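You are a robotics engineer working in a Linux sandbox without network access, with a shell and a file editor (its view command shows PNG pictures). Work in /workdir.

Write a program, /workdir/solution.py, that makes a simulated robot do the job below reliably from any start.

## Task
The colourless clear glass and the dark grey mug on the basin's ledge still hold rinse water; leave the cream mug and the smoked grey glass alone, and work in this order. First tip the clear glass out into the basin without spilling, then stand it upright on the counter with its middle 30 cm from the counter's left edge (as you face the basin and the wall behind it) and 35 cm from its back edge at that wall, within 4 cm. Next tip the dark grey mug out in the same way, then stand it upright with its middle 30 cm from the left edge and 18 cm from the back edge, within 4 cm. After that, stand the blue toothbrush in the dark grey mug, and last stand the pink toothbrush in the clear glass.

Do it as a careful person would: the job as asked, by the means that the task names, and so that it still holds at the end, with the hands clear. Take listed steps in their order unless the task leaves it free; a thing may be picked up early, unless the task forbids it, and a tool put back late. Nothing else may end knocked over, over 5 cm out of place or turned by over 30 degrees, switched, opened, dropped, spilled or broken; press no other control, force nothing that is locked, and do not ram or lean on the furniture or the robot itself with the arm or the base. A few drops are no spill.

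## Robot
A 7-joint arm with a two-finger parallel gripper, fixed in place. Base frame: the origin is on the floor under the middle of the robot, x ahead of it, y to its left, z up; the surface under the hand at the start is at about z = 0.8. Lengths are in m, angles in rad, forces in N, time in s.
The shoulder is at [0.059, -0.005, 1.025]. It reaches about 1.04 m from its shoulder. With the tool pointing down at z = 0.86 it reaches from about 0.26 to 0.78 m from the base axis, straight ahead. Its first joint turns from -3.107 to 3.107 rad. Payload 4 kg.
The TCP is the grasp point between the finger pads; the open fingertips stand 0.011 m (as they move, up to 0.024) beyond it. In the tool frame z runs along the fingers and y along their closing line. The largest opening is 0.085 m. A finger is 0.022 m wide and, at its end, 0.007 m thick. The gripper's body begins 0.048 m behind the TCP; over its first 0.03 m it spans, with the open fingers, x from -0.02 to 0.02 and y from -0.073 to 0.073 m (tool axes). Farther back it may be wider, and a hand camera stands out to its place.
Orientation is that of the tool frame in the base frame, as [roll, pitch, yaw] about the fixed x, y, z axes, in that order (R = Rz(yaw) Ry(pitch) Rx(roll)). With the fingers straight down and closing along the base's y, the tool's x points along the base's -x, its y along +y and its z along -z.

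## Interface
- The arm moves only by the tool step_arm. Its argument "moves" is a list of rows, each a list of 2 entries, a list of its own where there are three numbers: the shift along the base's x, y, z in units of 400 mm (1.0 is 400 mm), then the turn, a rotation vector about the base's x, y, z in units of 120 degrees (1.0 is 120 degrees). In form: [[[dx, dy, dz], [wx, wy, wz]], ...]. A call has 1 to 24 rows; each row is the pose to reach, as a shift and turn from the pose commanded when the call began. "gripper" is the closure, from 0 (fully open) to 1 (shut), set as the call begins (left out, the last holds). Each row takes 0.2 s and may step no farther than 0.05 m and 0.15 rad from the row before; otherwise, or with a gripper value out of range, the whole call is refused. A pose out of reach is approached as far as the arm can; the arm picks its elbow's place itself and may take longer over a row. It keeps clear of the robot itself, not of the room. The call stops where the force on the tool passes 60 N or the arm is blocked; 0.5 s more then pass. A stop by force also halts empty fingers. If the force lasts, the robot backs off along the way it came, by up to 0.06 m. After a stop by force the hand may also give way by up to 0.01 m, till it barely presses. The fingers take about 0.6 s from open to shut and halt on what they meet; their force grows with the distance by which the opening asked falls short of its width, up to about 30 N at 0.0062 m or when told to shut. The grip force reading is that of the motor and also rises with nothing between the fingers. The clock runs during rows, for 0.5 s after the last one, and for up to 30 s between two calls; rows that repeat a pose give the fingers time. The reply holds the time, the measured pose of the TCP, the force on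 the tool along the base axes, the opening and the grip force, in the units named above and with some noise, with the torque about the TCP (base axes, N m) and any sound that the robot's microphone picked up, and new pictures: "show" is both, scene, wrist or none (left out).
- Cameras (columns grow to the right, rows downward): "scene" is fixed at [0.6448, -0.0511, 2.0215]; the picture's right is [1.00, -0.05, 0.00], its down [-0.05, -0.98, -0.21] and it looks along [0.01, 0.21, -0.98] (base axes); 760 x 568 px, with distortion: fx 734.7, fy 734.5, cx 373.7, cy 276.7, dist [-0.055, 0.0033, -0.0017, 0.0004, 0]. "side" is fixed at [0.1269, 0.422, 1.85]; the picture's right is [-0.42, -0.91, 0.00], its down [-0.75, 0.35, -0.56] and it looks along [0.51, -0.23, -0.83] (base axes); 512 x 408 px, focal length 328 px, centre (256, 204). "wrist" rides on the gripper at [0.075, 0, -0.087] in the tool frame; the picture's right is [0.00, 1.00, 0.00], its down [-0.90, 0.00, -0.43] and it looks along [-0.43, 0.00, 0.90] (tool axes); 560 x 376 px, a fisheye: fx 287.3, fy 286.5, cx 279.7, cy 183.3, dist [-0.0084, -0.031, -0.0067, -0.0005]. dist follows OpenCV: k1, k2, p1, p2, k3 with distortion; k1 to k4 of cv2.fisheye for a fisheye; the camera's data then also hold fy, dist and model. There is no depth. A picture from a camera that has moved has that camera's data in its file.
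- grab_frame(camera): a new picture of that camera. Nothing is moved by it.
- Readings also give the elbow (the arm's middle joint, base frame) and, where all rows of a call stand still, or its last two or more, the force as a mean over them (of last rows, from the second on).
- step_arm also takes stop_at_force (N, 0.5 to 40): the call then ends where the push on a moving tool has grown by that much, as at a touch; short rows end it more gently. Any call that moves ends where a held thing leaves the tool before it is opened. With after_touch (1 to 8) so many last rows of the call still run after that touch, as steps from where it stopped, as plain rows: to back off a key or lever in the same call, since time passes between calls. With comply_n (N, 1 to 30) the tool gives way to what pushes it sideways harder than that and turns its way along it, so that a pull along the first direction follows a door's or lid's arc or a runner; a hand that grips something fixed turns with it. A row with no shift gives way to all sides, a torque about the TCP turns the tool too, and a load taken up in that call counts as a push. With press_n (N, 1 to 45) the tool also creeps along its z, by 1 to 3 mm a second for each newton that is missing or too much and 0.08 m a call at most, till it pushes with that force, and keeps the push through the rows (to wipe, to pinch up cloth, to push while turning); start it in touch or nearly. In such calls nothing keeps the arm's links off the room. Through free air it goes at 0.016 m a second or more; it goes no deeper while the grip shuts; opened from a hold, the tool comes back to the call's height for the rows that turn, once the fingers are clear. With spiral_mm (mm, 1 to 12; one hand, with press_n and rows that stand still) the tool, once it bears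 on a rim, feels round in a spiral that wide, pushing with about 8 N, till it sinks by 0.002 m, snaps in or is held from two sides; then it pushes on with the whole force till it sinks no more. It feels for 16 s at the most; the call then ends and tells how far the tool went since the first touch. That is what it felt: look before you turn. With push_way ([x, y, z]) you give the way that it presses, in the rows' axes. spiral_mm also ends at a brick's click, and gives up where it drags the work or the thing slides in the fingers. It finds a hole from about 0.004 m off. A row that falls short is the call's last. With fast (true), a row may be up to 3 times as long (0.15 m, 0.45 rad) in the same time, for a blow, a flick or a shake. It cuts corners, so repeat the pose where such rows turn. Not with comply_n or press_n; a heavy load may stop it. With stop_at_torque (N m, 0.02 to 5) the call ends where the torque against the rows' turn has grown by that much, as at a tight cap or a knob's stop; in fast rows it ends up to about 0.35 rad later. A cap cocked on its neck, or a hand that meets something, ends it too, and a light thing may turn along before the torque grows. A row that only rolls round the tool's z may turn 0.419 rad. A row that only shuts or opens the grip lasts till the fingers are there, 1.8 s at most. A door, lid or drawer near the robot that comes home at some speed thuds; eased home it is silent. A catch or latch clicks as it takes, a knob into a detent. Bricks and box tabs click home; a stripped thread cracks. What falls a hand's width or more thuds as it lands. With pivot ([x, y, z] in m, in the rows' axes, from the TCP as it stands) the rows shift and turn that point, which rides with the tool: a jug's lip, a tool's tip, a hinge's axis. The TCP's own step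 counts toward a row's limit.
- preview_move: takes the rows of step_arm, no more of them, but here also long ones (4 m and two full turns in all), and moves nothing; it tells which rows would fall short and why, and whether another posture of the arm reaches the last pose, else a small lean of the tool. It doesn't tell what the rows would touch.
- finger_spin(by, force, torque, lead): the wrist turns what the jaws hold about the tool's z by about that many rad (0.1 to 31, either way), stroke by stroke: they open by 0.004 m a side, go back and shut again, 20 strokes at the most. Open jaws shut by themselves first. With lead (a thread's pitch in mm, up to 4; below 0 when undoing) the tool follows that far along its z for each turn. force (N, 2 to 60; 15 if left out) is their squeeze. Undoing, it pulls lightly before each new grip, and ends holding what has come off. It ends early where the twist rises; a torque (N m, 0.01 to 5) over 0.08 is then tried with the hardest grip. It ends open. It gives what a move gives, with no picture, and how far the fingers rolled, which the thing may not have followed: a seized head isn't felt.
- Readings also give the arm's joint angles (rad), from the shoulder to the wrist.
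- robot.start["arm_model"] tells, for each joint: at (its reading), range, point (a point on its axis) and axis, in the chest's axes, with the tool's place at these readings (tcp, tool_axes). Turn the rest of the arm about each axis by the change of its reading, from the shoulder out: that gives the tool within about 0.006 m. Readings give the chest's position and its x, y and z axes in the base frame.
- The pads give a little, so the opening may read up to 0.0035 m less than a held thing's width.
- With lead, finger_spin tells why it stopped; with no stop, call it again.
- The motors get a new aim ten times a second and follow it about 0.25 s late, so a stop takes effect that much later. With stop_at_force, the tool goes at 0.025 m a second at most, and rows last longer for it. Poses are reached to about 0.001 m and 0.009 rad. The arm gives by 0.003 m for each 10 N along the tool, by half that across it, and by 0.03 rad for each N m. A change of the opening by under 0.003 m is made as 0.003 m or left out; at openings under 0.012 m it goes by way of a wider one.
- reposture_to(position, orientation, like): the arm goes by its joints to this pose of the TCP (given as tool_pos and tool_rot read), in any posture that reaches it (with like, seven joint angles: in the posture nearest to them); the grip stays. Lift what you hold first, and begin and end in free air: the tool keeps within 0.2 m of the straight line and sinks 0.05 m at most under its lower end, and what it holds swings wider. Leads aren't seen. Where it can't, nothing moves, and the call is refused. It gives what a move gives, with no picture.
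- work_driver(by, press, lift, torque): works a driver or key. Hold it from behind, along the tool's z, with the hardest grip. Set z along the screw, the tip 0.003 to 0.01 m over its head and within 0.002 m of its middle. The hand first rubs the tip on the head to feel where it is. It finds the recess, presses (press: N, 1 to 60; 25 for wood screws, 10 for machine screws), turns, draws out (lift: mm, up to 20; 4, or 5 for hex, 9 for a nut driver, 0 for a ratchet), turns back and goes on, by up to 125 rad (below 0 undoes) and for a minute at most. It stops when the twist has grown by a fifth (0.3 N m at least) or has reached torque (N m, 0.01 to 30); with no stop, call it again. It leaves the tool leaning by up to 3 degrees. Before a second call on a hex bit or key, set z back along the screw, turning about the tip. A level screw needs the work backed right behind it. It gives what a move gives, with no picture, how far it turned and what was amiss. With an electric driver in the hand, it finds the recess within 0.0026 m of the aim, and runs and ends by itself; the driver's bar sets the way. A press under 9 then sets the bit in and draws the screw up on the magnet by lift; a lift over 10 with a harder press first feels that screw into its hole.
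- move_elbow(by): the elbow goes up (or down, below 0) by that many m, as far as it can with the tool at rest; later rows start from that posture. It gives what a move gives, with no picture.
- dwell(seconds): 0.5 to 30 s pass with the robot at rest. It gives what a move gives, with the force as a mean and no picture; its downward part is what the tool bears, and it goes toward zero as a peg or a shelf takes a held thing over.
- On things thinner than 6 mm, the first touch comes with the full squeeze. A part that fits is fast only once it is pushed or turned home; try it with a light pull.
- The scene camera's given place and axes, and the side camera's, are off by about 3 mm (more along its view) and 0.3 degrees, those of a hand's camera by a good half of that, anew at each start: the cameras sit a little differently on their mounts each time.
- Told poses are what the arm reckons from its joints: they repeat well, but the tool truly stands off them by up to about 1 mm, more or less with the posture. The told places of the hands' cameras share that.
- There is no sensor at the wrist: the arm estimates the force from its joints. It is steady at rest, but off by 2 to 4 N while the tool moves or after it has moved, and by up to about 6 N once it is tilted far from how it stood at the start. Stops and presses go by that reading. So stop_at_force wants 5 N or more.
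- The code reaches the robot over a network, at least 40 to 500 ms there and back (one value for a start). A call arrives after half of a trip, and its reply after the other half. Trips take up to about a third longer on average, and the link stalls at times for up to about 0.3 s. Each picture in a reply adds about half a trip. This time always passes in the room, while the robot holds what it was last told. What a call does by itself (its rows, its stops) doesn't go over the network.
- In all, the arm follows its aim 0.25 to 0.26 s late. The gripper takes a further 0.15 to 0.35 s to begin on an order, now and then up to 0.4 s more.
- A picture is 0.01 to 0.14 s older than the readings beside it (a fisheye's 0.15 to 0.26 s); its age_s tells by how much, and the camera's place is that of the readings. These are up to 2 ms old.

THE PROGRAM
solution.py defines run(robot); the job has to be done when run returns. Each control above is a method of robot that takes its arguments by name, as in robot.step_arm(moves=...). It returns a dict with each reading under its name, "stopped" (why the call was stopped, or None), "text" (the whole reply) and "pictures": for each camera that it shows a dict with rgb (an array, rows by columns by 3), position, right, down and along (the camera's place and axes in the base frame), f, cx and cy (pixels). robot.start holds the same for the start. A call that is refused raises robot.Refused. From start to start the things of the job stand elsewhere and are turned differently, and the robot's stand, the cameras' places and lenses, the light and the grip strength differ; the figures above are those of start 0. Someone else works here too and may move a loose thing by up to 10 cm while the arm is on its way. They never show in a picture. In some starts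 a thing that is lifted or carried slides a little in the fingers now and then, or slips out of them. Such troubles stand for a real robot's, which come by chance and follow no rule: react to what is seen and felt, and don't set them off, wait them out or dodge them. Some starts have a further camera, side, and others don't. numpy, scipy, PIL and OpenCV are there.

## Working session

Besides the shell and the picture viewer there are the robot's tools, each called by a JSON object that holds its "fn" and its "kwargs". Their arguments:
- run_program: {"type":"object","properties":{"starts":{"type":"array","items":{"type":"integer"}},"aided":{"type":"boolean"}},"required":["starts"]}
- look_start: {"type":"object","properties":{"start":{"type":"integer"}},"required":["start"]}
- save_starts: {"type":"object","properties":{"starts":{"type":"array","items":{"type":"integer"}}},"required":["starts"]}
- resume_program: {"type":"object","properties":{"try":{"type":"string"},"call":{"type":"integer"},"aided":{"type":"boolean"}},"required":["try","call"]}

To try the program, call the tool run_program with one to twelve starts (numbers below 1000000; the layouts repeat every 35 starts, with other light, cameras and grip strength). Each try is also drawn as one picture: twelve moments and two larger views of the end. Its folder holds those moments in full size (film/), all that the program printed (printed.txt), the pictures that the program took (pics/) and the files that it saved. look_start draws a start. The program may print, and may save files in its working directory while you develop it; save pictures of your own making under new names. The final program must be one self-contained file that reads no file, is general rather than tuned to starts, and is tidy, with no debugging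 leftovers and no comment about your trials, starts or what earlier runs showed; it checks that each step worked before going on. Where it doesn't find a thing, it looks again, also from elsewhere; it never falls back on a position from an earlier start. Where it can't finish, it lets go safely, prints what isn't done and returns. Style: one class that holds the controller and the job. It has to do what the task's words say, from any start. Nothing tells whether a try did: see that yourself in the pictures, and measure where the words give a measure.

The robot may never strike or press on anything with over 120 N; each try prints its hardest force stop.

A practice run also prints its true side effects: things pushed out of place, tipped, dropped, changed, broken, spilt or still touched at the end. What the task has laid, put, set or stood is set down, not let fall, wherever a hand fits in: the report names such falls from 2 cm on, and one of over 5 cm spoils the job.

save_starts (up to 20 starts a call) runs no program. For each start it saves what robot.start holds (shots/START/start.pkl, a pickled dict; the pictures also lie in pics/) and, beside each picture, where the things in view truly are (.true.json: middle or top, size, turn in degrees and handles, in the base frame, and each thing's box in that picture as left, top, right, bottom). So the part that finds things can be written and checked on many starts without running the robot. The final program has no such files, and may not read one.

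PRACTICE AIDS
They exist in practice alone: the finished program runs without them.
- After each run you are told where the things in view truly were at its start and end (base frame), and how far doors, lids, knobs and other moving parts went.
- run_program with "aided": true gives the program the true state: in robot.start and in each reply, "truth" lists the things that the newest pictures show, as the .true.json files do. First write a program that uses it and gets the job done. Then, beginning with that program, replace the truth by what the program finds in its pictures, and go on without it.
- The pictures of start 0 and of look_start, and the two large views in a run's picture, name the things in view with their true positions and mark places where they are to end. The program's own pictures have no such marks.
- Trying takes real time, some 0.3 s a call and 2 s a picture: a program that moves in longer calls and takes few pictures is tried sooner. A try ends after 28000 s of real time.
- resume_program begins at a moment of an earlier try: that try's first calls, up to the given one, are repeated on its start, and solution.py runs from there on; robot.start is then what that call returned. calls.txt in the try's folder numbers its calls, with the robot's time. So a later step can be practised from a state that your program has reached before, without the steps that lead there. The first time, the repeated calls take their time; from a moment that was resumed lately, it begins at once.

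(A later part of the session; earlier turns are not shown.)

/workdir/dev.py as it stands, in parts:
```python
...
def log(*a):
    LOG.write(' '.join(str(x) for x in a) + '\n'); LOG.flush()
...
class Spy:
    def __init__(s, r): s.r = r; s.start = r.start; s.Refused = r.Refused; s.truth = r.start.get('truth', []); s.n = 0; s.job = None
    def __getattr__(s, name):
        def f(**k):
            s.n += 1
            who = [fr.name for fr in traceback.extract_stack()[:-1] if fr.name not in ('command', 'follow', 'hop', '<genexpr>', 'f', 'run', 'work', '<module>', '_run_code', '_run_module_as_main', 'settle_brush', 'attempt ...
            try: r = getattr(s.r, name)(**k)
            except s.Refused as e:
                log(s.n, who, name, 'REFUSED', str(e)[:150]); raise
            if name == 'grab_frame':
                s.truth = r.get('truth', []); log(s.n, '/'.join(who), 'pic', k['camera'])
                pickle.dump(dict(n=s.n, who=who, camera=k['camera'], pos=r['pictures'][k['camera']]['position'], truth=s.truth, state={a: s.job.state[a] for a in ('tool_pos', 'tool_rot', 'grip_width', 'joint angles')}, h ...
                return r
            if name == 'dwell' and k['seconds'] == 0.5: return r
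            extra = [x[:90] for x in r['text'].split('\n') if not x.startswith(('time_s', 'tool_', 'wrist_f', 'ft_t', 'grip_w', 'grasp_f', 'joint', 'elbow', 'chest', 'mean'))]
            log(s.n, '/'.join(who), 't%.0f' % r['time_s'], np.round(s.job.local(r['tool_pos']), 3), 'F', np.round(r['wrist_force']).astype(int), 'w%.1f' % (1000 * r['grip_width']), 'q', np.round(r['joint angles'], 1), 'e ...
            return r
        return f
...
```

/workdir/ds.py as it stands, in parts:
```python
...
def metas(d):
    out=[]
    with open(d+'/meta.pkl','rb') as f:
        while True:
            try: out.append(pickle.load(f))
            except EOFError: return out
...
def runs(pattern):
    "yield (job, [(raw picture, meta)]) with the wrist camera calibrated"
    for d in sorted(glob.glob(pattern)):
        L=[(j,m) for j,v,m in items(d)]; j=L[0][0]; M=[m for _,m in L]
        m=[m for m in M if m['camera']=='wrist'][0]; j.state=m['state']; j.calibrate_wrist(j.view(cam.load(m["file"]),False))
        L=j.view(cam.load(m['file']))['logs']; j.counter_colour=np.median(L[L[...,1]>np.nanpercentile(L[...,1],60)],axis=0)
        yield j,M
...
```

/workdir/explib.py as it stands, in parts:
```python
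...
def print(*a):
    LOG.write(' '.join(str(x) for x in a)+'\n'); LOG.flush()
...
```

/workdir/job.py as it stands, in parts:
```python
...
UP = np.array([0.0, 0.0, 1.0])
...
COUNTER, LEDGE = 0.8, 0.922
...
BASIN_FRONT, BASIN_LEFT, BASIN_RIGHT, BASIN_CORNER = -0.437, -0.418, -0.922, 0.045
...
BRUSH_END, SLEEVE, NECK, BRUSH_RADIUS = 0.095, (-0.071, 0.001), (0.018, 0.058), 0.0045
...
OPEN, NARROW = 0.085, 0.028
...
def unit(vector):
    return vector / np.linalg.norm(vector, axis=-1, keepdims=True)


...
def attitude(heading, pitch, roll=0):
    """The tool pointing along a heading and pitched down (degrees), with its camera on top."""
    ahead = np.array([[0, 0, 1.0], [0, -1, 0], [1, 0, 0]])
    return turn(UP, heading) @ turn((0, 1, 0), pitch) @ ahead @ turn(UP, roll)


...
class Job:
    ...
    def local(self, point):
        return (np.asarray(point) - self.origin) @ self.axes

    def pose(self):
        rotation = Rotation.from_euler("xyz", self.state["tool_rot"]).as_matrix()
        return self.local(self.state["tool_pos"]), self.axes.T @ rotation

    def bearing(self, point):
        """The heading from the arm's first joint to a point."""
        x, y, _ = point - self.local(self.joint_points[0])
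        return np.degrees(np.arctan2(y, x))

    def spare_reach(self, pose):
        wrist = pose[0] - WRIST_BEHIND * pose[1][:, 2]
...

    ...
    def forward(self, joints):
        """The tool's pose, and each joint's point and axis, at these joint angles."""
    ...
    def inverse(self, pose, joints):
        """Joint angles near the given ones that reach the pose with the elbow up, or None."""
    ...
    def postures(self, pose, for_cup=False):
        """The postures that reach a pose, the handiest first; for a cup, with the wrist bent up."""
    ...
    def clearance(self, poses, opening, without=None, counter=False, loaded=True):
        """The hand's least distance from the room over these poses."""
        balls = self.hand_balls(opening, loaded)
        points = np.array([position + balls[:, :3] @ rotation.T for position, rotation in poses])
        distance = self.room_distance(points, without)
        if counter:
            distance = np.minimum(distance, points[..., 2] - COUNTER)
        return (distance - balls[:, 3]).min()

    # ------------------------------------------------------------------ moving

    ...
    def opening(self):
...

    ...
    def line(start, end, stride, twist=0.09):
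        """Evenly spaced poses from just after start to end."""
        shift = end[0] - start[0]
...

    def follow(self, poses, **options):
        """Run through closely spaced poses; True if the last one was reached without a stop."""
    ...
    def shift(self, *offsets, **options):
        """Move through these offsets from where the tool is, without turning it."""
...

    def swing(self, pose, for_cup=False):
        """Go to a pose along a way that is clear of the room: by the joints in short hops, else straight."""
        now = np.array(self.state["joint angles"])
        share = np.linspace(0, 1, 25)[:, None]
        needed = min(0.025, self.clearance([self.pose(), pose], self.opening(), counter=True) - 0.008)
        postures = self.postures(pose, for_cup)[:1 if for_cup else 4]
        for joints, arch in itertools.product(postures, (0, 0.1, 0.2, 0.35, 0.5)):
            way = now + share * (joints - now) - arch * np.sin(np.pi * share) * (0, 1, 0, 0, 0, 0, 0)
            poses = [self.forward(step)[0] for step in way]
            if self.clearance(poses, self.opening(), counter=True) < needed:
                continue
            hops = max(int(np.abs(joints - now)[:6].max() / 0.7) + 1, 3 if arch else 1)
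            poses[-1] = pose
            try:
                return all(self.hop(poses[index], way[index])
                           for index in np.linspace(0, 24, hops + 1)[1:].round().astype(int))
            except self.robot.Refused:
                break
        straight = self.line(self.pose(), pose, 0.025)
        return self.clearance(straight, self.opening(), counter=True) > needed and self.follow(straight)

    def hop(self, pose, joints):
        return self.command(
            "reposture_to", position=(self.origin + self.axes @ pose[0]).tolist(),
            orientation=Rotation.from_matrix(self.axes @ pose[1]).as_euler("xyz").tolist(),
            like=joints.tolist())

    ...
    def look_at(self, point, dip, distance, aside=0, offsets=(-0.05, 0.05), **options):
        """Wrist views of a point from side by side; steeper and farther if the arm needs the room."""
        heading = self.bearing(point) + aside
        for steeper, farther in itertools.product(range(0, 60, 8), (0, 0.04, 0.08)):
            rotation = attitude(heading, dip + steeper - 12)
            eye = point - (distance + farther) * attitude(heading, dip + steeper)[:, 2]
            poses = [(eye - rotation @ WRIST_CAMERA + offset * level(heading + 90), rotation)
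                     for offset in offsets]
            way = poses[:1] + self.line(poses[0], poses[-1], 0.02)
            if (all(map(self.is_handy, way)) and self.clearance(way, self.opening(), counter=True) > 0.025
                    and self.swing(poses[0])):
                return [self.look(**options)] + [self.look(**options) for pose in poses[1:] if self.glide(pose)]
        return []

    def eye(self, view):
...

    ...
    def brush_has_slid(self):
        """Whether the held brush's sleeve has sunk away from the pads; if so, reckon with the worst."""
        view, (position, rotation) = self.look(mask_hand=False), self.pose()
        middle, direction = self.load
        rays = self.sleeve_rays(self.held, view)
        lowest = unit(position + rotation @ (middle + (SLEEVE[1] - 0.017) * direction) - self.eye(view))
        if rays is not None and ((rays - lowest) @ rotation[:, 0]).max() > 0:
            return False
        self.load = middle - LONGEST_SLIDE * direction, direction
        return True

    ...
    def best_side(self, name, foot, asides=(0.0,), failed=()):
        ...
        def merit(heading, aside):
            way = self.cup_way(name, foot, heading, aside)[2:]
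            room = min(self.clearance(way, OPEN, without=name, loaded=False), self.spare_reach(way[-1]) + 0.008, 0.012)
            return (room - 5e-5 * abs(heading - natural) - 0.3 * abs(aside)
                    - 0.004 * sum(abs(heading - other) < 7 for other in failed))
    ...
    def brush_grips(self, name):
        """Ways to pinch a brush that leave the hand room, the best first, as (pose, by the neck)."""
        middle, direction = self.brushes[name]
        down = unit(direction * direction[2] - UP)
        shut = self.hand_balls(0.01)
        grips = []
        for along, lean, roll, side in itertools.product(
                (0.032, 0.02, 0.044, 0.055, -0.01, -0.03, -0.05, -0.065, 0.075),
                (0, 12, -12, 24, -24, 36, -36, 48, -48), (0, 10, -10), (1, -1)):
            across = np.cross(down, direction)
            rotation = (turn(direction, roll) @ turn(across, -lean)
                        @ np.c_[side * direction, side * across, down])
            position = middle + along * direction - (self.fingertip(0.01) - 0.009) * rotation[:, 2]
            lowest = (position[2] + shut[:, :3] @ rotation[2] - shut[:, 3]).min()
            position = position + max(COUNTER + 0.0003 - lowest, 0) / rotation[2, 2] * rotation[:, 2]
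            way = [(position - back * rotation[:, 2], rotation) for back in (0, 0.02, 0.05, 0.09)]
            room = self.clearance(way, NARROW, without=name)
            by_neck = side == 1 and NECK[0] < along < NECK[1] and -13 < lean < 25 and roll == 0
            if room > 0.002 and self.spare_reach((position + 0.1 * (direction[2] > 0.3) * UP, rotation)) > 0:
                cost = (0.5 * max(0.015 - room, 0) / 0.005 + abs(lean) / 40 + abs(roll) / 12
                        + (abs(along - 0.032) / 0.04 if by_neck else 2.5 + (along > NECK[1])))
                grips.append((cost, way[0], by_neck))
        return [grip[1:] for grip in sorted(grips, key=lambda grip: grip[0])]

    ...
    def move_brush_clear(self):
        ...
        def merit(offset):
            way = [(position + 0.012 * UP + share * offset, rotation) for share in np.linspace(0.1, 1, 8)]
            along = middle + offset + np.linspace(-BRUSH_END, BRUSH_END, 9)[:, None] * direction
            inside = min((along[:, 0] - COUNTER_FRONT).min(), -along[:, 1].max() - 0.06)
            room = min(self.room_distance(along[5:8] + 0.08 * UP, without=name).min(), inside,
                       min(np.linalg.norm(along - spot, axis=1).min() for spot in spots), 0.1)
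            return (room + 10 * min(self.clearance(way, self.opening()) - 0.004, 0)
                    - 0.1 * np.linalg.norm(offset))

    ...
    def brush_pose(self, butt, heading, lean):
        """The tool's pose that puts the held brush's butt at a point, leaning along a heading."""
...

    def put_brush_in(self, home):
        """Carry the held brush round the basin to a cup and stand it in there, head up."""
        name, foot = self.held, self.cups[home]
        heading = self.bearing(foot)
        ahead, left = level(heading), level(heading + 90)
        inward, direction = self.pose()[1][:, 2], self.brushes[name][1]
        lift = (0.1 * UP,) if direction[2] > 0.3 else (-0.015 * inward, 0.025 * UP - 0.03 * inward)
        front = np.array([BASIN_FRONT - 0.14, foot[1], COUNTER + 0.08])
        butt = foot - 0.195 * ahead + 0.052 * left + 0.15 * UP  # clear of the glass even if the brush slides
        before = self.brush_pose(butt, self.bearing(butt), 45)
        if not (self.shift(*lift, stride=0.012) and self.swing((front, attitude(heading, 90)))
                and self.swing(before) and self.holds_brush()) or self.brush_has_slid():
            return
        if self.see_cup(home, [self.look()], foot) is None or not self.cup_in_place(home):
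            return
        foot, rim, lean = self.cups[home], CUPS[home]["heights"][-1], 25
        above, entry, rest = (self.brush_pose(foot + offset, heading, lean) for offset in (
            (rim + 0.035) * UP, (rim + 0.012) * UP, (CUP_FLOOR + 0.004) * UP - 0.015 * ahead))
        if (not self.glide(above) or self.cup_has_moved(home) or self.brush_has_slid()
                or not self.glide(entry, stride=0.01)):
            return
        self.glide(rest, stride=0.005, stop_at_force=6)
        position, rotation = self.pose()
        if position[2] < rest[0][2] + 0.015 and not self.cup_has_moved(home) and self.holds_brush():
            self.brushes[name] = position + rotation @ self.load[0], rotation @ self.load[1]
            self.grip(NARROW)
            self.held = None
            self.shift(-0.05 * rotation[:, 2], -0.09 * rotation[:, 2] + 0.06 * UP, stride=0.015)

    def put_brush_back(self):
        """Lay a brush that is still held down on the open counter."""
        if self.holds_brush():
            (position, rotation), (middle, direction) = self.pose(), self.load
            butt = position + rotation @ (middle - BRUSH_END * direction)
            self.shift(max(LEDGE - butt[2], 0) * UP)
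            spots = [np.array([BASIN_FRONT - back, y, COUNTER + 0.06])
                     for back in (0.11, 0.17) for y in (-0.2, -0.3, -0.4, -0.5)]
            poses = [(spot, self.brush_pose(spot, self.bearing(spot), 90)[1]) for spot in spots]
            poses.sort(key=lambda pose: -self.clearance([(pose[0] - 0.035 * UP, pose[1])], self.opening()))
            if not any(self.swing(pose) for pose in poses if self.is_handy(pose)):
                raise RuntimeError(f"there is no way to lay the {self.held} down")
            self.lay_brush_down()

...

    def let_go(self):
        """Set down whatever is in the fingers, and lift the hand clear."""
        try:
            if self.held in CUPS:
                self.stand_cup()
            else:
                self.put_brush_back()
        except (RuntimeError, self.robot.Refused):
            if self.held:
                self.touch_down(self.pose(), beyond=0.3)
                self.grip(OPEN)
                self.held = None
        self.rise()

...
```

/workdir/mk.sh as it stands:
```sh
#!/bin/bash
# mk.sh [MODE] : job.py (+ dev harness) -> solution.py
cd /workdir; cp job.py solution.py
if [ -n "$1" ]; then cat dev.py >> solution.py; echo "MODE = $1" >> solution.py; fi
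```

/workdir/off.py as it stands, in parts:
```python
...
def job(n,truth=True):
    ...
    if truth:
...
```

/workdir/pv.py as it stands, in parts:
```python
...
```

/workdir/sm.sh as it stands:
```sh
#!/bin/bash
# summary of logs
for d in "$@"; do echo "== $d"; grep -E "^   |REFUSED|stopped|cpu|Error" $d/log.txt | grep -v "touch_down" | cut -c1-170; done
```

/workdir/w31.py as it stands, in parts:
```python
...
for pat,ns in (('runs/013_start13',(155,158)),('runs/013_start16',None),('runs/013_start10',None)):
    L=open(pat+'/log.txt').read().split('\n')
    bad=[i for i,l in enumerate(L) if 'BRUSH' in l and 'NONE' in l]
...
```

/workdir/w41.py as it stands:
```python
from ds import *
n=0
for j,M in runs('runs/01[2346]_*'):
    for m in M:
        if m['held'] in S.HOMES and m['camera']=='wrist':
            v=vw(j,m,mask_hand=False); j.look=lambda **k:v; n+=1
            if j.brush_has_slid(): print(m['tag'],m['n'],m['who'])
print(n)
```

```bash
cd /workdir && cat > lg.py <<'EOF'
# lg.py RUN first last : compact log between call numbers
import sys,re
a,b=int(sys.argv[2]),int(sys.argv[3]); n=0
for l in open(sys.argv[1]+'/log.txt'):
    m=re.match(r'(\d+) ',l)
    if m: n=int(m.group(1))
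    if a<=n<=b and 'arrived' not in l:
        if 'pic wrist' in l: print('pic',n,end=' '); continue
        l=re.sub(r' q \[.*?\] ez\S+','',l.rstrip()); l=re.sub(r'\s+',' ',l); print(l[:150])
EOF
grep -n "CUP glass\|SLID\|stopped" runs/019_start50/log.txt | cut -c1-150 | head -24; python3 - <<'EOF'
from ds import *
j=job(15); last=None
for m in metas('runs/019_start50'):
    for t in m['truth']:
        if t['name']=='clear glass':
            c=j.local(t['centre']).round(3)
            if last is None or np.linalg.norm(c-last)>.004: print(m['n'],m['who'][-2:],c,t['tilt']); last=c
EOF
```

```text
29:   CUP glass find_cup 2 [-0.063 -0.462  0.922] err 1 | fits 0.67@1 0.34@13 0.26@82 rival 0.31
36:   CUP glass take_cup 1 [-0.063 -0.462  0.922] err 1 | fits 0.75@1 0.41@124 0.39@80 
39:   CUP glass take_cup 1 [-0.063 -0.463  0.922] err 0 | fits 0.76@0 0.40@88 0.39@90 
52:57 stand_cup/touch_down/glide t96 [-0.352 -0.3    0.839] F [-3  0  4] w68.8 q [ 0.   1.   0.   2.2  0.1 -1.2 -0. ] ez1.26 ['stopped in row 12: the 
60:   CUP glass find_cup 2 [-0.348 -0.301  0.8  ] err 1 | fits 0.78@1 0.28@23 0.27@15 
97:103 stand_cup/touch_down/glide t192 [-0.182 -0.298  0.823] F [-3  2  2] w78.7 q [ 0.3  1.3 -0.   1.  -1.7 -1.   1. ] ez1.15 ['stopped in row 11: th
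164:   SLID
246:   CUP glass put_brush_in 1 NONE | fits 0.34@103 0.33@77 0.33@80 
257:   CUP glass find_cup 2 NONE | fits 0.36@161 0.31@10 0.26@27 
263:   CUP glass find_cup 2 NONE | fits 0.29@20 0.26@142 0.24@146 
270:   CUP glass find_cup 2 NONE | fits 0.31@168 0.28@23 0.28@6 
275:   CUP glass find_cup 2 NONE | fits 0.24@362 0.23@375 0.23@385 
280:   CUP glass find_cup 2 NONE | fits 0.27@533 0.27@350 0.25@380 
281:   CUP glass find_cup 0 NONE | fits  
288:   CUP glass find_cup 2 NONE | fits 0.30@155 0.26@213 0.25@126 
294:   CUP glass find_cup 2 NONE | fits 0.31@145 0.26@232 0.25@147 
300:   CUP glass find_cup 2 NONE | fits 0.27@101 0.26@82 0.26@97 
305:   CUP glass find_cup 2 NONE | fits 0.27@274 0.25@126 0.23@23 
310:   CUP glass find_cup 2 NONE | fits 0.35@33 0.31@21 0.28@44 
316:   CUP glass find_cup 2 NONE | fits 0.25@190 0.24@135 0.23@257 
322:   CUP glass find_cup 2 NONE | fits 0.61@712 0.39@629 0.35@615 
323:   CUP glass find_cup 0 NONE | fits  
324:   CUP glass find_cup 0 NONE | fits  
359:   CUP glass put_brush_in 1 NONE | fits 0.37@77 0.35@104 0.29@81 
3 ['locate_vanity', 'glimpse_vanity'] [-0.062 -0.461  0.965] 0
63 ['find_cup', 'look_at'] [-0.349 -0.299  0.843] 0
176 ['brush_has_slid', 'brush_has_slid'] [-0.394 -0.228  0.834] 85
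```

```bash
cd /workdir && python3 lg.py runs/019_start50 112 184; python3 - <<'EOF'
from ds import *
j=job(15)
for m in metas('runs/019_start50'):
    if 112<m['n']<180: print(m['n'],[(t['name'][:5],j.local(t['centre']).round(3).tolist(),t['tilt']) for t in m['truth'] if t['name'] in('clear glass','toothbrush')])
EOF
```

```text
pic 112 113 find_cup/look_at/glide t210 [-0.345 -0.264 0.94 ] F [-2 -1 2] w85.1
pic 115  CUP mug find_cup 2 [-0.181 -0.3 0.8 ] err 2 | fits 1.11@2 0.47@10 0.39@104
 HANDLE -45 -43.0
116 find_brush/look_at/swing t213 [-0.456 -0.378 0.996] F [-2 2 1] w85.1
117 find_brush/look_at/swing t216 [-0.61 -0.426 1.036] F [-3 0 2] w85.1
pic 119 120 find_brush/look_at/glide t218 [-0.595 -0.327 1.037] F [-3 0 2] w85.1
pic 122  BRUSH blue 2 [-0.474 -0.396 0.804] [-0.98 -0.2 0. ] err [ 0. 1. -4.] dir [-0.01 0.01 -0.11] tilt 0 [0.46, 1.04]
123 take_brush/grip t221 [-0.595 -0.327 1.037] F [-2 1 2] w27.5
124 take_brush/swing t229 [-0.506 -0.402 0.974] F [-3 2 1] w27.5
125 take_brush/glide t231 [-0.505 -0.402 0.886] F [-2 0 0] w27.5
pic 127 128 take_brush/glide t234 [-0.506 -0.402 0.855] F [-3 -2 2] w27.5
129 take_brush/glide t236 [-0.505 -0.403 0.826] F [-4 1 4] w27.5
130 take_brush/grip t237 [-0.505 -0.403 0.826] F [-4 1 4] w0.0
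131 take_brush/grip t238 [-0.505 -0.403 0.826] F [-4 1 4] w28.0
132 rise/shift/glide t241 [-0.505 -0.402 1.013] F [-2 0 1] w28.0
133 find_brush/look_at/swing t250 [-0.601 -0.437 1.008] F [-3 2 1] w28.0
pic 135 136 find_brush/look_at/glide t253 [-0.584 -0.338 1.008] F [-4 -1 1] w28.0
pic 138  BRUSH blue 2 NONE [0.0, 0.0]
139 find_brush/look_at/swing t258 [-0.574 -0.342 0.954] F [-5 2 3] w28.0
140 find_brush/look_at/swing t262 [-0.51 -0.293 0.947] F [-5 1 2] w28.0
pic 142 143 find_brush/look_at/glide t265 [-0.439 -0.223 0.948] F [-4 0 2] w28.0
pic 145  BRUSH blue 2 NONE [1.01, 0.56]
146 find_brush/look_at/swing t271 [-0.538 -0.359 0.877] F [-2 2 1] w28.0
147 find_brush/look_at/swing t276 [-0.545 -0.391 0.883] F [-4 1 -1] w28.0
148 find_brush/look_at/swing t280 [-0.474 -0.532 0.98 ] F [-4 2 2] w28.0
pic 150 151 find_brush/look_at/glide t283 [-0.531 -0.449 0.981] F [-3 0 3] w28.0
pic 153  BRUSH blue 2 NONE []
154 find_brush/look_at/swing t288 [-0.51 -0.423 0.964] F [-4 -1 1] w28.0
155 find_brush/look_at/swing t292 [-0.439 -0.417 1.006] F [-5 0 2] w28.0
pic 157 158 find_brush/look_at/glide t294 [-0.429 -0.318 1.006] F [-3 0 0] w28.0
pic 160  BRUSH blue 2 [-0.382 -0.386 0.804] [-0.98 -0.21 0. ] err [-0. 1. -4.] dir [-0.01 0.02 -0.1 ] tilt 0 [0.44, 1.11]
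161 take_brush/grip t297 [-0.429 -0.318 1.006] F [-3 0 0] w28.0
162 take_brush/swing t304 [-0.481 -0.408 0.969] F [-2 1 2] w28.0
163 take_brush/glide t306 [-0.469 -0.405 0.881] F [-2 -1 3] w28.0
pic 165 166 take_brush/glide t308 [-0.458 -0.402 0.853] F [-2 -1 3] w28.0
167 take_brush/glide t311 [-0.445 -0.4 0.827] F [-4 0 2] w28.0
168 take_brush/grip t312 [-0.445 -0.4 0.827] F [-4 0 2] w12.0
169 put_brush_in/shift/glide t314 [-0.456 -0.402 0.88 ] F [-3 0 1] w12.0
170 put_brush_in/swing t317 [-0.473 -0.354 0.963] F [-3 0 0] w12.0
171 put_brush_in/swing t320 [-0.515 -0.317 0.955] F [-2 -1 0] w12.0
172 put_brush_in/swing t323 [-0.576 -0.3 0.879] F [0 2 3] w12.0
173 put_brush_in/swing t325 [-0.395 -0.273 0.969] F [-5 1 2] w12.0
174 put_brush_in/swing t327 [-0.28 -0.242 1.078] F [-4 1 0] w12.0
pic 176  HELD [-2. -3. -7.] [-0.03 0.05 -0.05]
 SLID
177 put_brush_back/shift/glide t330 [-0.28 -0.242 1.092] F [-4 0 0] w12.0
178 let_go/put_brush_back/swing t331 [-0.364 -0.21 1.044] F [-3 0 1] w12.0
179 let_go/put_brush_back/swing t333 [-0.47 -0.193 0.955] F [-4 0 2] w12.0
180 let_go/put_brush_back/swing t334 [-0.607 -0.2 0.86 ] F [-3 0 0] w12.0
181 lay_brush_down/touch_down/glide t337 [-0.607 -0.2 0.827] F [-2 1 1] w12.0
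182 put_brush_back/lay_brush_down/grip t339 [-0.607 -0.2 0.826] F [-2 0 2] w27.5
183 rise/shift/glide t341 [-0.587 -0.193 1.012] F [-3 2 -1] w28.0
184 find_cup/look_at/swing t344 [-0.469 -0.231 0.967] F [-4 3 1] w27.5
115 [('clear', [-0.349, -0.299, 0.843], 0), ('tooth', [-0.474, -0.397, 0.808], 0), ('tooth', [-0.642, -0.403, 0.808], 0)]
119 [('clear', [-0.349, -0.299, 0.843], 0), ('tooth', [-0.474, -0.397, 0.808], 0), ('tooth', [-0.642, -0.403, 0.808], 0)]
122 [('clear', [-0.349, -0.299, 0.843], 0), ('tooth', [-0.474, -0.397, 0.808], 0), ('tooth', [-0.642, -0.403, 0.808], 0)]
127 [('clear', [-0.349, -0.299, 0.843], 0), ('tooth', [-0.474, -0.397, 0.808], 0), ('tooth', [-0.642, -0.403, 0.808], 0)]
135 [('clear', [-0.349, -0.299, 0.843], 0), ('tooth', [-0.381, -0.387, 0.808], 0), ('tooth', [-0.642, -0.403, 0.808], 0)]
138 [('clear', [-0.349, -0.299, 0.843], 0), ('tooth', [-0.381, -0.387, 0.808], 0), ('tooth', [-0.642, -0.403, 0.808], 0)]
142 [('clear', [-0.349, -0.299, 0.843], 0), ('tooth', [-0.381, -0.387, 0.808], 0), ('tooth', [-0.642, -0.403, 0.808], 0)]
145 [('clear', [-0.349, -0.299, 0.843], 0), ('tooth', [-0.381, -0.387, 0.808], 0), ('tooth', [-0.642, -0.403, 0.808], 0)]
150 [('clear', [-0.349, -0.299, 0.843], 0), ('tooth', [-0.381, -0.387, 0.808], 0), ('tooth', [-0.642, -0.403, 0.808], 0)]
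153 [('clear', [-0.349, -0.299, 0.843], 0), ('tooth', [-0.381, -0.387, 0.808], 0), ('tooth', [-0.642, -0.403, 0.808], 0)]
157 [('clear', [-0.349, -0.299, 0.843], 0), ('tooth', [-0.381, -0.387, 0.808], 0), ('tooth', [-0.642, -0.403, 0.808], 0)]
160 [('clear', [-0.349, -0.299, 0.843], 0), ('tooth', [-0.381, -0.387, 0.808], 0), ('tooth', [-0.642, -0.403, 0.808], 0)]
165 [('clear', [-0.349, -0.299, 0.843], 0), ('tooth', [-0.381, -0.387, 0.808], 0), ('tooth', [-0.642, -0.403, 0.808], 0)]
176 [('clear', [-0.394, -0.228, 0.834], 85), ('tooth', [-0.315, -0.242, 1.023], 42), ('tooth', [-0.642, -0.403, 0.808], 0)]
```

```bash
cd /workdir && grep -E "^(16[89]|17[0-4]) " runs/019_start50/log.txt | cut -c1-150; cat > w43.py <<'EOF'
from ds import *
j,M=next(runs('runs/019_start50'))
m=[m for m in M if m['n']==176][0]; m0=[m for m in M if m['n']==165][0]
j.state=dict(m0['state']); j.cups=m['cups']; j.brushes=m['brushes']; j.held=m['held']; j.load=m['load']; print(j.load)
p,R=j.pose(); pose=(np.array([-0.456,-0.402,0.88]),R)
q=j.inverse(pose,np.array(j.state['joint angles'])); print(q)
front=(np.array([-.577,-.3,.88]),S.attitude(j.bearing(j.cups[S.MUG]),90))
j.state['joint angles']=q; P=j.postures(front); print(P[0])
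share=np.linspace(0,1,25)[:,None]
for arch in (0,.1,.2,.35):
    way=q+share*(P[0]-q)-arch*np.sin(np.pi*share)*(0,1,0,0,0,0,0)
    print(arch,np.array([j.clearance([j.forward(s)[0]],.012,counter=True) for s in way]).__mul__(1000).round().astype(int))
EOF
python3 w43.py; python3 pv.py runs/019_start50 165 176
```

```text
168 take_brush/grip t312 [-0.445 -0.4    0.827] F [-4  0  2] w12.0 q [-0.3  0.6 -0.1  1.9 -0.5  0.3 -2.2] ez1.36 
169 put_brush_in/shift/glide t314 [-0.456 -0.402  0.88 ] F [-3  0  1] w12.0 q [-0.3  0.5 -0.1  1.9 -0.4  0.4 -2.3] ez1.39 
170 put_brush_in/swing t317 [-0.473 -0.354  0.963] F [-3  0  0] w12.0 q [-0.2  0.3 -0.   1.9 -0.3  0.6 -1.5] ez1.42 
171 put_brush_in/swing t320 [-0.515 -0.317  0.955] F [-2 -1  0] w12.0 q [-0.1  0.3 -0.   1.9 -0.1  0.7 -0.8] ez1.43 
172 put_brush_in/swing t323 [-0.576 -0.3    0.879] F [0 2 3] w12.0 q [ 0.   0.5 -0.   1.9  0.   0.8 -0. ] ez1.40 
173 put_brush_in/swing t325 [-0.395 -0.273  0.969] F [-5  1  2] w12.0 q [ 0.1  0.6 -0.   1.3  0.   1.1 -0. ] ez1.37 
174 put_brush_in/swing t327 [-0.28  -0.242  1.078] F [-4  1  0] w12.0 q [ 0.1  0.8 -0.   0.7  0.   1.3  0. ] ez1.33 
(array([-0.0501,  0.    ,  0.0465]), array([ 0.9135,  0.    , -0.4067]))
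[-0.2721  0.5181 -0.0149  1.8626 -0.4515  0.4222 -2.2862]
[ 0.0452  0.4502  0.0001  1.8694 -0.0002  0.8221 -0.0204]
0 [ 17  12 -12 -36 -21   4  25  20  15  10   5   1  -4  -7 -11 -14 -16 -18 -19 -19 -19 -18 -17 -15 -12]
0.1 [ 17  12 -11 -21 -19  -9  12  31  49  59  54  49  43  37  30  24  17  11   6   1  -3  -7  -9 -11 -12]
0.2 [ 17  12  -7   4  13  19  28  40  54  68  81  86  91  82  73  63  52  42  32  22  13   5  -1  -7 -12]
0.35 [ 17  13  17  39  51  68  82  96 109 119 128 135 139 141 139 124 107  90  72  55  39  24  10  -2 -12]
```

View /workdir/v/a.png

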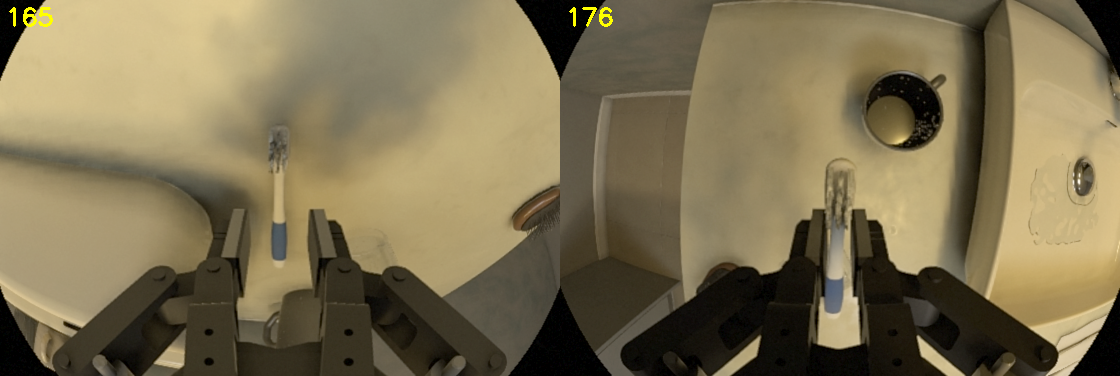

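```bash
cd /workdir && python3 - <<'EOF'
s=open('job.py').read()
def rep(a,b):
    global s
    assert s.count(a)==1,(s.count(a),a); s=s.replace(a,b)
a=s.index('    def swing(self, pose'); b=s.index('    def hop(self')
s=s[:a]+'''    def swing(self, pose, for_cup=False):
        """Go to a pose along a way that is clear of the room: by the joints in short hops, else straight."""
        now = np.array(self.state["joint angles"])
        postures = self.postures(pose, for_cup)[:1 if for_cup else 4]
        for joints, arch in itertools.product(postures, (0, 0.1, 0.2, 0.35, 0.5)):
            hops = max(int(np.abs(joints - now)[:6].max() / 0.7) + 1, 3 if arch else 1)
            share = np.linspace(0, 1, hops + 1)[:, None]
            stops = now + share * (joints - now) - arch * np.sin(np.pi * share) * (0, 1, 0, 0, 0, 0, 0)
            way = np.vstack(np.linspace(stops[:-1], stops[1:], 36 // hops, axis=1))
            if self.is_clear([self.forward(step)[0] for step in way]):
                try:
                    return (all(self.hop(self.forward(stop)[0], stop) for stop in stops[1:-1])
                            and self.hop(pose, joints))
                except self.robot.Refused:
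                    break
        straight = self.line(self.pose(), pose, 0.025)
        return self.is_clear([self.pose()] + straight) and self.follow(straight)

'''+s[b:]
rep('''        """The hand's least distance from the room over these poses."""
''','''        """The hand's distance from the room at each of these poses."""
''')
rep('''        return (distance - balls[:, 3]).min()

''','''        return (distance - balls[:, 3]).min(axis=1)

    def is_clear(self, poses):
        """Whether a way keeps the hand well off the room; near its ends it may be as close as they are."""
        room = self.clearance(poses, self.opening(), counter=True)
        leeway = np.linspace(-0.006, 0.1, len(poses))
        needed = np.minimum(room[0] + leeway, max(room[-1], 0.006) + leeway[::-1])
        return (room > np.minimum(needed, 0.025)).all()

''')
rep('''and self.clearance(way, self.opening(), counter=True) > 0.025
                    and self.swing(poses[0])):''','''and self.clearance(way, self.opening(), counter=True).min() > 0.026
                    and self.swing(poses[0])):''')
rep('''            room = min(self.clearance(way, OPEN, without=name, loaded=False), self.spare_reach(way[-1]) + 0.008, 0.012)
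''','''            room = min(*self.clearance(way, OPEN, without=name, loaded=False), self.spare_reach(way[-1]) + 0.008, 0.012)
''')
rep('room = self.clearance(way, NARROW, without=name)','room = self.clearance(way, NARROW, without=name).min()')
rep('min(self.clearance(way, self.opening()) - 0.004, 0)','min(self.clearance(way, self.opening()).min() - 0.004, 0)')
rep('''pose[1])], self.opening()))''','''pose[1])], self.opening())[0])''')
rep('''        front = np.array([BASIN_FRONT - 0.14, foot[1], COUNTER + 0.08])
''','''        front = np.array([BASIN_FRONT - 0.14, foot[1], COUNTER + 0.08]), self.brush_pose(foot, heading, 90)[1]
''')
rep('self.swing((front, attitude(heading, 90)))','self.swing(front)')
rep('self.shift(max(LEDGE - butt[2], 0) * UP)','self.shift(max(LEDGE + 0.035 - butt[2], 0) * UP)')
rep('''        lowest = unit(position + rotation @ (middle + (SLEEVE[1] - 0.017) * direction) - self.eye(view))
        if rays is not None and ((rays - lowest) @ rotation[:, 0]).max() > 0:
''','''        top = unit(position + rotation @ (middle + SLEEVE[1] * direction) - self.eye(view))
        if rays is not None and ((rays - top) @ rotation[:, 0]).max() > -0.05:
''')
open('job.py','w').write(s)
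d=open('dev.py').read()
d=d.replace("    def let_go(self):\n        if sys","""    def is_clear(self, poses):
        r = super().is_clear(poses); self.tries += 1; self.room = self.clearance(poses, self.opening(), counter=True); return r
    def swing(self, pose, for_cup=False):
        self.tries = 0; r = super().swing(pose, for_cup)
        if not r or self.tries > 3: log('   SWING', r, self.tries, sys._getframe(1).f_code.co_name, pose[0].round(3), (1000 * self.room[::4]).round().astype(int))
        return r
    def let_go(self):
        if sys""")
d=d.replace("'attempt', 'look',","'attempt', 'look', 'swing',").replace("    def __getattr__","    def __getattr__")
open('dev.py','w').write(d)
EOF
grep -n "clearance(" job.py | cut -c1-140; ./mk.sh Real; sed -i "s#runs/01\[2346\]_\*#runs/01[234689]_*#" w41.py; python3 w41.py | grep -v cup_has_moved; ./sm.sh runs/019_* | grep "==\|REFUSED\|SLID\|stopped\|glass put_brush_in\|NONE" | grep -v "find_cup" | cut -c1-130
```

```text
276:    def clearance(self, poses, opening, without=None, counter=False, loaded=True):
287:        room = self.clearance(poses, self.opening(), counter=True)
418:            if (all(map(self.is_handy, way)) and self.clearance(way, self.opening(), counter=True).min() > 0.026
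836:            room = min(*self.clearance(way, OPEN, without=name, loaded=False), self.spare_reach(way[-1]) + 0.008, 0.012)
1003:            room = self.clearance(way, NARROW, without=name).min()
1055:            return (room + 10 * min(self.clearance(way, self.opening()).min() - 0.004, 0)
1118:            poses.sort(key=lambda pose: -self.clearance([(pose[0] - 0.035 * UP, pose[1])], self.opening())[0])
016_start21:167 136 put_brush_in
368
== runs/019_start45
   BRUSH pink 2 NONE [0.0, 0.0]
   CUP glass put_brush_in 1 [-0.349 -0.299  0.8  ] err 1 | fits 1.03@1 0.41@15 0.32@102 
== runs/019_start48
   CUP glass put_brush_in 1 [-0.352 -0.305  0.8  ] err 2 | fits 0.72@2 0.45@113 0.43@11 
== runs/019_start50
   BRUSH blue 2 NONE [0.0, 0.0]
   BRUSH blue 2 NONE [1.01, 0.56]
   BRUSH blue 2 NONE []
   SLID
   BRUSH blue 2 NONE [0.74, 0.45]
   CUP glass put_brush_in 1 NONE | fits 0.34@103 0.33@77 0.33@80 
   CUP glass put_brush_in 1 NONE | fits 0.37@77 0.35@104 0.29@81 
   CUP glass put_brush_in 1 NONE | fits 0.36@80 0.35@76 0.31@156 
== runs/019_start51
   BRUSH blue 2 NONE [0.5, 0.0]
140 put_brush_in/swing t314 [-0.559 -0.333  0.879] F [-1 -1 -1] w0.0 q [-1.   0.7  0.   1.5 -0.   1.  -0.6] ez1.36 ['stopped: the 
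   CUP glass put_brush_in 1 [-0.367 -0.309  0.8  ] err 1 | fits 0.71@1 0.46@6 0.43@16 
== runs/019_start52
89 ['settle_cup', 'stand_cup', 'swing'] reposture_to REFUSED it found no way there; nothing moved
   BRUSH blue 2 NONE []
   CUP glass put_brush_in 1 [-0.353 -0.307  0.8  ] err 2 | fits 0.77@2 0.38@10 0.35@106 
== runs/019_start53
   CUP glass put_brush_in 1 [-0.357 -0.3    0.8  ] err 1 | fits 0.82@1 0.47@114 0.39@18 
== runs/019_start60
196 put_brush_in/swing t414 [-0.578 -0.316  0.88 ] F [1 0 3] w0.0 q [ 0.6  0.5  0.   1.8 -0.   0.9 -0.5] ez1.39 ['stopped: the hel
   BRUSH pink 2 NONE [0.0, 0.0]
   CUP glass put_brush_in 1 [-0.355 -0.309  0.8  ] err 2 | fits 0.83@2 0.36@8 0.33@105 
== runs/019_start66
   BRUSH pink 2 NONE [0.56, 0.79]
   CUP glass put_brush_in 1 [-0.349 -0.299  0.8  ] err 2 | fits 0.96@2 0.42@15 0.34@82 
== runs/019_start68
   BRUSH pink 2 NONE [0.0, 0.0]
   CUP glass put_brush_in 1 [-0.356 -0.307  0.8  ] err 1 | fits 0.72@1 0.38@106 0.36@18 
== runs/019_start71
   BRUSH blue 2 NONE [0.0, 0.0]
135 put_brush_in/swing t254 [-0.444 -0.344  0.939] F [ 0 -1  2] w0.0 q [ 0.4  0.5 -0.   1.6  0.   0.8  2.3] ez1.40 ['stopped: the 
   CUP glass put_brush_in 1 [-0.35  -0.305  0.8  ] err 2 | fits 0.69@2 0.39@18 0.36@103 
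== runs/019_start73
   CUP glass put_brush_in 1 [-0.357 -0.312  0.8  ] err 1 | fits 0.84@1 0.39@9 0.35@110 
== runs/019_start76
   CUP glass put_brush_in 1 [-0.358 -0.299  0.8  ] err 1 | fits 0.91@1 0.39@8 0.38@101 
```

{"fn": "run_program", "kwargs": {"starts": [50,86,80,106,87,108,56,39], "aided": true}}

```text
start 50: the program ran to its end; ended at 410 s after 253 calls; force stops 0; side effects: none; picture: runs/020_start50/film.png
truly, at the start (base frame, m): clear glass middle [0.988, -0.141, 0.965], turned -80.0 degrees; basin middle [0.831, -0.35, 0.861], turned -90.0 degrees; left counter top top [0.78, 0.06, 0.8], turned -90.0 degrees; mug middle [0.997, -0.287, 0.966], turned -40.0 degrees; toothbrush middle [0.576, -0.077, 0.808], turned -168.0 degrees; toothbrush middle [0.408, -0.083, 0.808], turned 87.0 degrees
truly, at the end (base frame, m): clear glass middle [0.701, 0.02, 0.843], turned -68.0 degrees; basin middle [0.831, -0.35, 0.861], turned -90.0 degrees; left counter top top [0.78, 0.06, 0.8], turned -90.0 degrees; mug middle [0.885, 0.007, 0.844], turned -43.0 degrees; toothbrush middle [0.898, 0.02, 0.882], turned 3.0 degrees; toothbrush middle [0.728, 0.023, 0.889], turned 0.0 degrees; hairbrush middle [0.576, 0.263, 0.82], turned -42.0 degrees
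truly, parts that move: pop-up plug slides from 0 (shut) to 11 (open) mm: -0 at the start, -0 to -0 on the way, -0 at the end; tap lever turns from 0 (shut) to 24 (open) degrees: -0 at the start, -0 to -0 on the way, -0 at the end; tap heat collar turns from -45 (shut) to 45 (open) degrees: -33 at the start, -33 to -33 on the way, -33 at the end
The job is done.

start 86: the program ran to its end; ended at 470 s after 229 calls; force stops 0; side effects: none; picture: runs/020_start86/film.png
truly, at the start (base frame, m): clear glass middle [0.207, -0.956, 0.965], turned 82.0 degrees; basin middle [0.0, -0.781, 0.861], turned -180.0 degrees; left counter top top [0.41, -0.73, 0.8], turned -180.0 degrees; mug middle [0.056, -0.926, 0.966], turned 175.0 degrees; toothbrush middle [0.174, -0.49, 0.808], turned 149.0 degrees; toothbrush middle [0.445, -0.404, 0.808], turned 116.0 degrees
truly, at the end (base frame, m): clear glass middle [0.361, -0.632, 0.843], turned 98.0 degrees; basin middle [0.0, -0.781, 0.861], turned -180.0 degrees; left counter top top [0.41, -0.73, 0.8], turned -180.0 degrees; mug middle [0.364, -0.824, 0.844], turned -174.0 degrees; toothbrush middle [0.388, -0.848, 0.882], turned -66.0 degrees; toothbrush middle [0.375, -0.655, 0.889], turned -63.0 degrees; hairbrush middle [0.613, -0.526, 0.82], turned -132.0 degrees
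truly, parts that move: pop-up plug slides from 0 (shut) to 11 (open) mm: -0 at the start, -0 to -0 on the way, -0 at the end; tap lever turns from 0 (shut) to 24 (open) degrees: -0 at the start, -0 to -0 on the way, -0 at the end; tap heat collar turns from -45 (shut) to 45 (open) degrees: -33 at the start, -33 to -33 on the way, -33 at the end
The job is done.

start 80: the program ran to its end; ended at 368 s after 231 calls; force stops 0; side effects: none; picture: runs/020_start80/film.png
truly, at the start (base frame, m): clear glass middle [0.989, -0.247, 0.965], turned 116.0 degrees; basin middle [0.831, -0.45, 0.861], turned -90.0 degrees; left counter top top [0.78, -0.04, 0.8], turned -90.0 degrees; mug middle [0.997, -0.387, 0.966], turned -40.0 degrees; toothbrush middle [0.481, -0.187, 0.808], turned -166.0 degrees; toothbrush middle [0.424, 0.001, 0.808], turned 43.0 degrees
truly, at the end (base frame, m): clear glass middle [0.701, -0.082, 0.843], turned 122.0 degrees; basin middle [0.831, -0.45, 0.861], turned -90.0 degrees; left counter top top [0.78, -0.04, 0.8], turned -90.0 degrees; mug middle [0.882, -0.098, 0.844], turned -59.0 degrees; toothbrush middle [0.9, -0.083, 0.882], turned -8.0 degrees; toothbrush middle [0.727, -0.086, 0.889], turned -7.0 degrees; hairbrush middle [0.576, 0.163, 0.82], turned -42.0 degrees
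truly, parts that move: tap lever turns from 0 (shut) to 24 (open) degrees: -0 at the start, -0 to -0 on the way, -0 at the end; tap heat collar turns from -45 (shut) to 45 (open) degrees: -33 at the start, -33 to -33 on the way, -33 at the end; pop-up plug slides from 0 (shut) to 11 (open) mm: -0 at the start, -0 to -0 on the way, -0 at the end
The job is done.

start 106: the program ran to its end; ended at 476 s after 259 calls; force stops 0; side effects: none; picture: runs/020_start106/film.png
truly, at the start (base frame, m): clear glass middle [0.937, 0.063, 0.965], turned -90.0 degrees; basin middle [0.781, -0.1, 0.861], turned -90.0 degrees; left counter top top [0.73, 0.31, 0.8], turned -90.0 degrees; mug middle [0.947, -0.037, 0.966], turned -40.0 degrees; toothbrush middle [0.603, 0.21, 0.808], turned 179.0 degrees; toothbrush middle [0.402, 0.191, 0.808], turned -23.0 degrees
truly, at the end (base frame, m): clear glass middle [0.649, 0.266, 0.843], turned -35.0 degrees; basin middle [0.781, -0.1, 0.861], turned -90.0 degrees; left counter top top [0.73, 0.31, 0.8], turned -90.0 degrees; mug middle [0.836, 0.268, 0.844], turned -34.0 degrees; toothbrush middle [0.847, 0.286, 0.882], turned 17.0 degrees; toothbrush middle [0.673, 0.277, 0.889], turned 24.0 degrees; hairbrush middle [0.526, 0.513, 0.82], turned -42.0 degrees; top left vanity drawer middle [0.4, 0.36, 0.678], slid to 0.0 (shut 0.0, open 0.465)
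truly, parts that move: tap lever turns from 0 (shut) to 24 (open) degrees: -0 at the start, -0 to -0 on the way, -0 at the end; pop-up plug slides from 0 (shut) to 11 (open) mm: -0 at the start, -0 to -0 on the way, -0 at the end; top left vanity drawer slides from 0 (shut) to 465 (open) mm: 0 at the start, 0 to 0 on the way, 0 at the end; tap heat collar turns from -45 (shut) to 45 (open) degrees: -33 at the start, -33 to -33 on the way, -33 at the end
The job is done.

start 87: the program ran to its end; ended at 441 s after 281 calls; force stops 0; side effects: none; picture: runs/020_start87/film.png
truly, at the start (base frame, m): clear glass middle [0.942, 0.091, 0.965], turned 178.0 degrees; basin middle [0.781, -0.1, 0.861], turned -90.0 degrees; left counter top top [0.73, 0.31, 0.8], turned -90.0 degrees; mug middle [0.947, -0.037, 0.966], turned -40.0 degrees; toothbrush middle [0.617, 0.167, 0.808], turned 173.0 degrees; toothbrush middle [0.403, 0.349, 0.808], turned 4.0 degrees
truly, at the end (base frame, m): clear glass middle [0.643, 0.272, 0.843], turned -152.0 degrees; basin middle [0.781, -0.1, 0.861], turned -90.0 degrees; left counter top top [0.73, 0.31, 0.8], turned -90.0 degrees; mug middle [0.838, 0.259, 0.844], turned -39.0 degrees; toothbrush middle [0.849, 0.278, 0.882], turned 20.0 degrees; toothbrush middle [0.667, 0.284, 0.889], turned 25.0 degrees; hairbrush middle [0.526, 0.513, 0.82], turned -42.0 degrees; top left vanity drawer middle [0.4, 0.36, 0.678], slid to 0.0 (shut 0.0, open 0.465)
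truly, parts that move: tap lever turns from 0 (shut) to 24 (open) degrees: -0 at the start, -0 to -0 on the way, -0 at the end; top left vanity drawer slides from 0 (shut) to 465 (open) mm: 0 at the start, 0 to 0 on the way, 0 at the end; second left vanity drawer slides from 0 (shut) to 465 (open) mm: 0 at the start, 0 to 0 on the way, 0 at the end; pop-up plug slides from 0 (shut) to 11 (open) mm: -0 at the start, -0 to -0 on the way, -0 at the end; tap heat collar turns from -45 (shut) to 45 (open) degrees: -33 at the start, -33 to -33 on the way, -33 at the end
The job is done.

start 108: the program ran to its end; ended at 397 s after 249 calls; force stops 0; side effects: none; picture: runs/020_start108/film.png
truly, at the start (base frame, m): clear glass middle [0.922, 0.149, 0.965], turned -177.0 degrees; basin middle [0.781, -0.05, 0.861], turned -90.0 degrees; left counter top top [0.73, 0.36, 0.8], turned -90.0 degrees; mug middle [0.947, 0.013, 0.966], turned -40.0 degrees; toothbrush middle [0.624, 0.227, 0.808], turned 18.0 degrees; toothbrush middle [0.431, 0.259, 0.808], turned 70.0 degrees
truly, at the end (base frame, m): clear glass middle [0.632, 0.322, 0.843], turned -155.0 degrees; basin middle [0.781, -0.05, 0.861], turned -90.0 degrees; left counter top top [0.73, 0.36, 0.8], turned -90.0 degrees; mug middle [0.839, 0.312, 0.844], turned -31.0 degrees; toothbrush middle [0.849, 0.329, 0.882], turned 22.0 degrees; toothbrush middle [0.657, 0.333, 0.889], turned 27.0 degrees; hairbrush middle [0.526, 0.563, 0.82], turned -42.0 degrees
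truly, parts that move: tap lever turns from 0 (shut) to 24 (open) degrees: -0 at the start, -0 to -0 on the way, -0 at the end; pop-up plug slides from 0 (shut) to 11 (open) mm: -0 at the start, -0 to -0 on the way, -0 at the end; tap heat collar turns from -45 (shut) to 45 (open) degrees: -33 at the start, -33 to -33 on the way, -33 at the end
The job is done.

start 56: the program ran to its end; ended at 389 s after 218 calls; force stops 0; side effects: none; picture: runs/020_start56/film.png
truly, at the start (base frame, m): clear glass middle [0.955, 0.156, 0.965], turned 83.0 degrees; basin middle [0.781, -0.05, 0.861], turned -90.0 degrees; left counter top top [0.73, 0.36, 0.8], turned -90.0 degrees; mug middle [0.947, 0.013, 0.966], turned -40.0 degrees; toothbrush middle [0.488, 0.23, 0.808], turned 16.0 degrees; toothbrush middle [0.393, 0.346, 0.808], turned -180.0 degrees
truly, at the end (base frame, m): clear glass middle [0.638, 0.309, 0.843], turned 97.0 degrees; basin middle [0.781, -0.05, 0.861], turned -90.0 degrees; left counter top top [0.73, 0.36, 0.8], turned -90.0 degrees; mug middle [0.831, 0.325, 0.844], turned -31.0 degrees; toothbrush middle [0.841, 0.343, 0.882], turned 25.0 degrees; toothbrush middle [0.661, 0.323, 0.889], turned 29.0 degrees; hairbrush middle [0.526, 0.563, 0.82], turned -42.0 degrees
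truly, parts that move: tap lever turns from 0 (shut) to 24 (open) degrees: -0 at the start, -0 to -0 on the way, -0 at the end; tap heat collar turns from -45 (shut) to 45 (open) degrees: -33 at the start, -33 to -33 on the way, -33 at the end; pop-up plug slides from 0 (shut) to 11 (open) mm: -0 at the start, -0 to -0 on the way, -0 at the end
The job is done.

start 39: the program ran to its end; ended at 480 s after 275 calls; force stops 0; side effects: none; picture: runs/020_start39/film.png
truly, at the start (base frame, m): clear glass middle [0.937, 0.063, 0.965], turned -90.0 degrees; basin middle [0.781, -0.1, 0.861], turned -90.0 degrees; left counter top top [0.73, 0.31, 0.8], turned -90.0 degrees; mug middle [0.947, -0.037, 0.966], turned -40.0 degrees; toothbrush middle [0.449, 0.168, 0.808], turned -151.0 degrees; toothbrush middle [0.414, 0.357, 0.808], turned 153.0 degrees
truly, at the end (base frame, m): clear glass middle [0.649, 0.266, 0.843], turned -27.0 degrees; basin middle [0.781, -0.1, 0.861], turned -90.0 degrees; left counter top top [0.73, 0.31, 0.8], turned -90.0 degrees; mug middle [0.838, 0.267, 0.844], turned -34.0 degrees; toothbrush middle [0.85, 0.289, 0.881], turned 24.0 degrees; toothbrush middle [0.674, 0.277, 0.889], turned 23.0 degrees; hairbrush middle [0.526, 0.513, 0.82], turned -42.0 degrees
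truly, parts that move: tap lever turns from 0 (shut) to 24 (open) degrees: -0 at the start, -0 to -0 on the way, -0 at the end; tap heat collar turns from -45 (shut) to 45 (open) degrees: -33 at the start, -33 to -33 on the way, -33 at the end; pop-up plug slides from 0 (shut) to 11 (open) mm: -0 at the start, -0 to -0 on the way, -0 at the end
The job is done.
```

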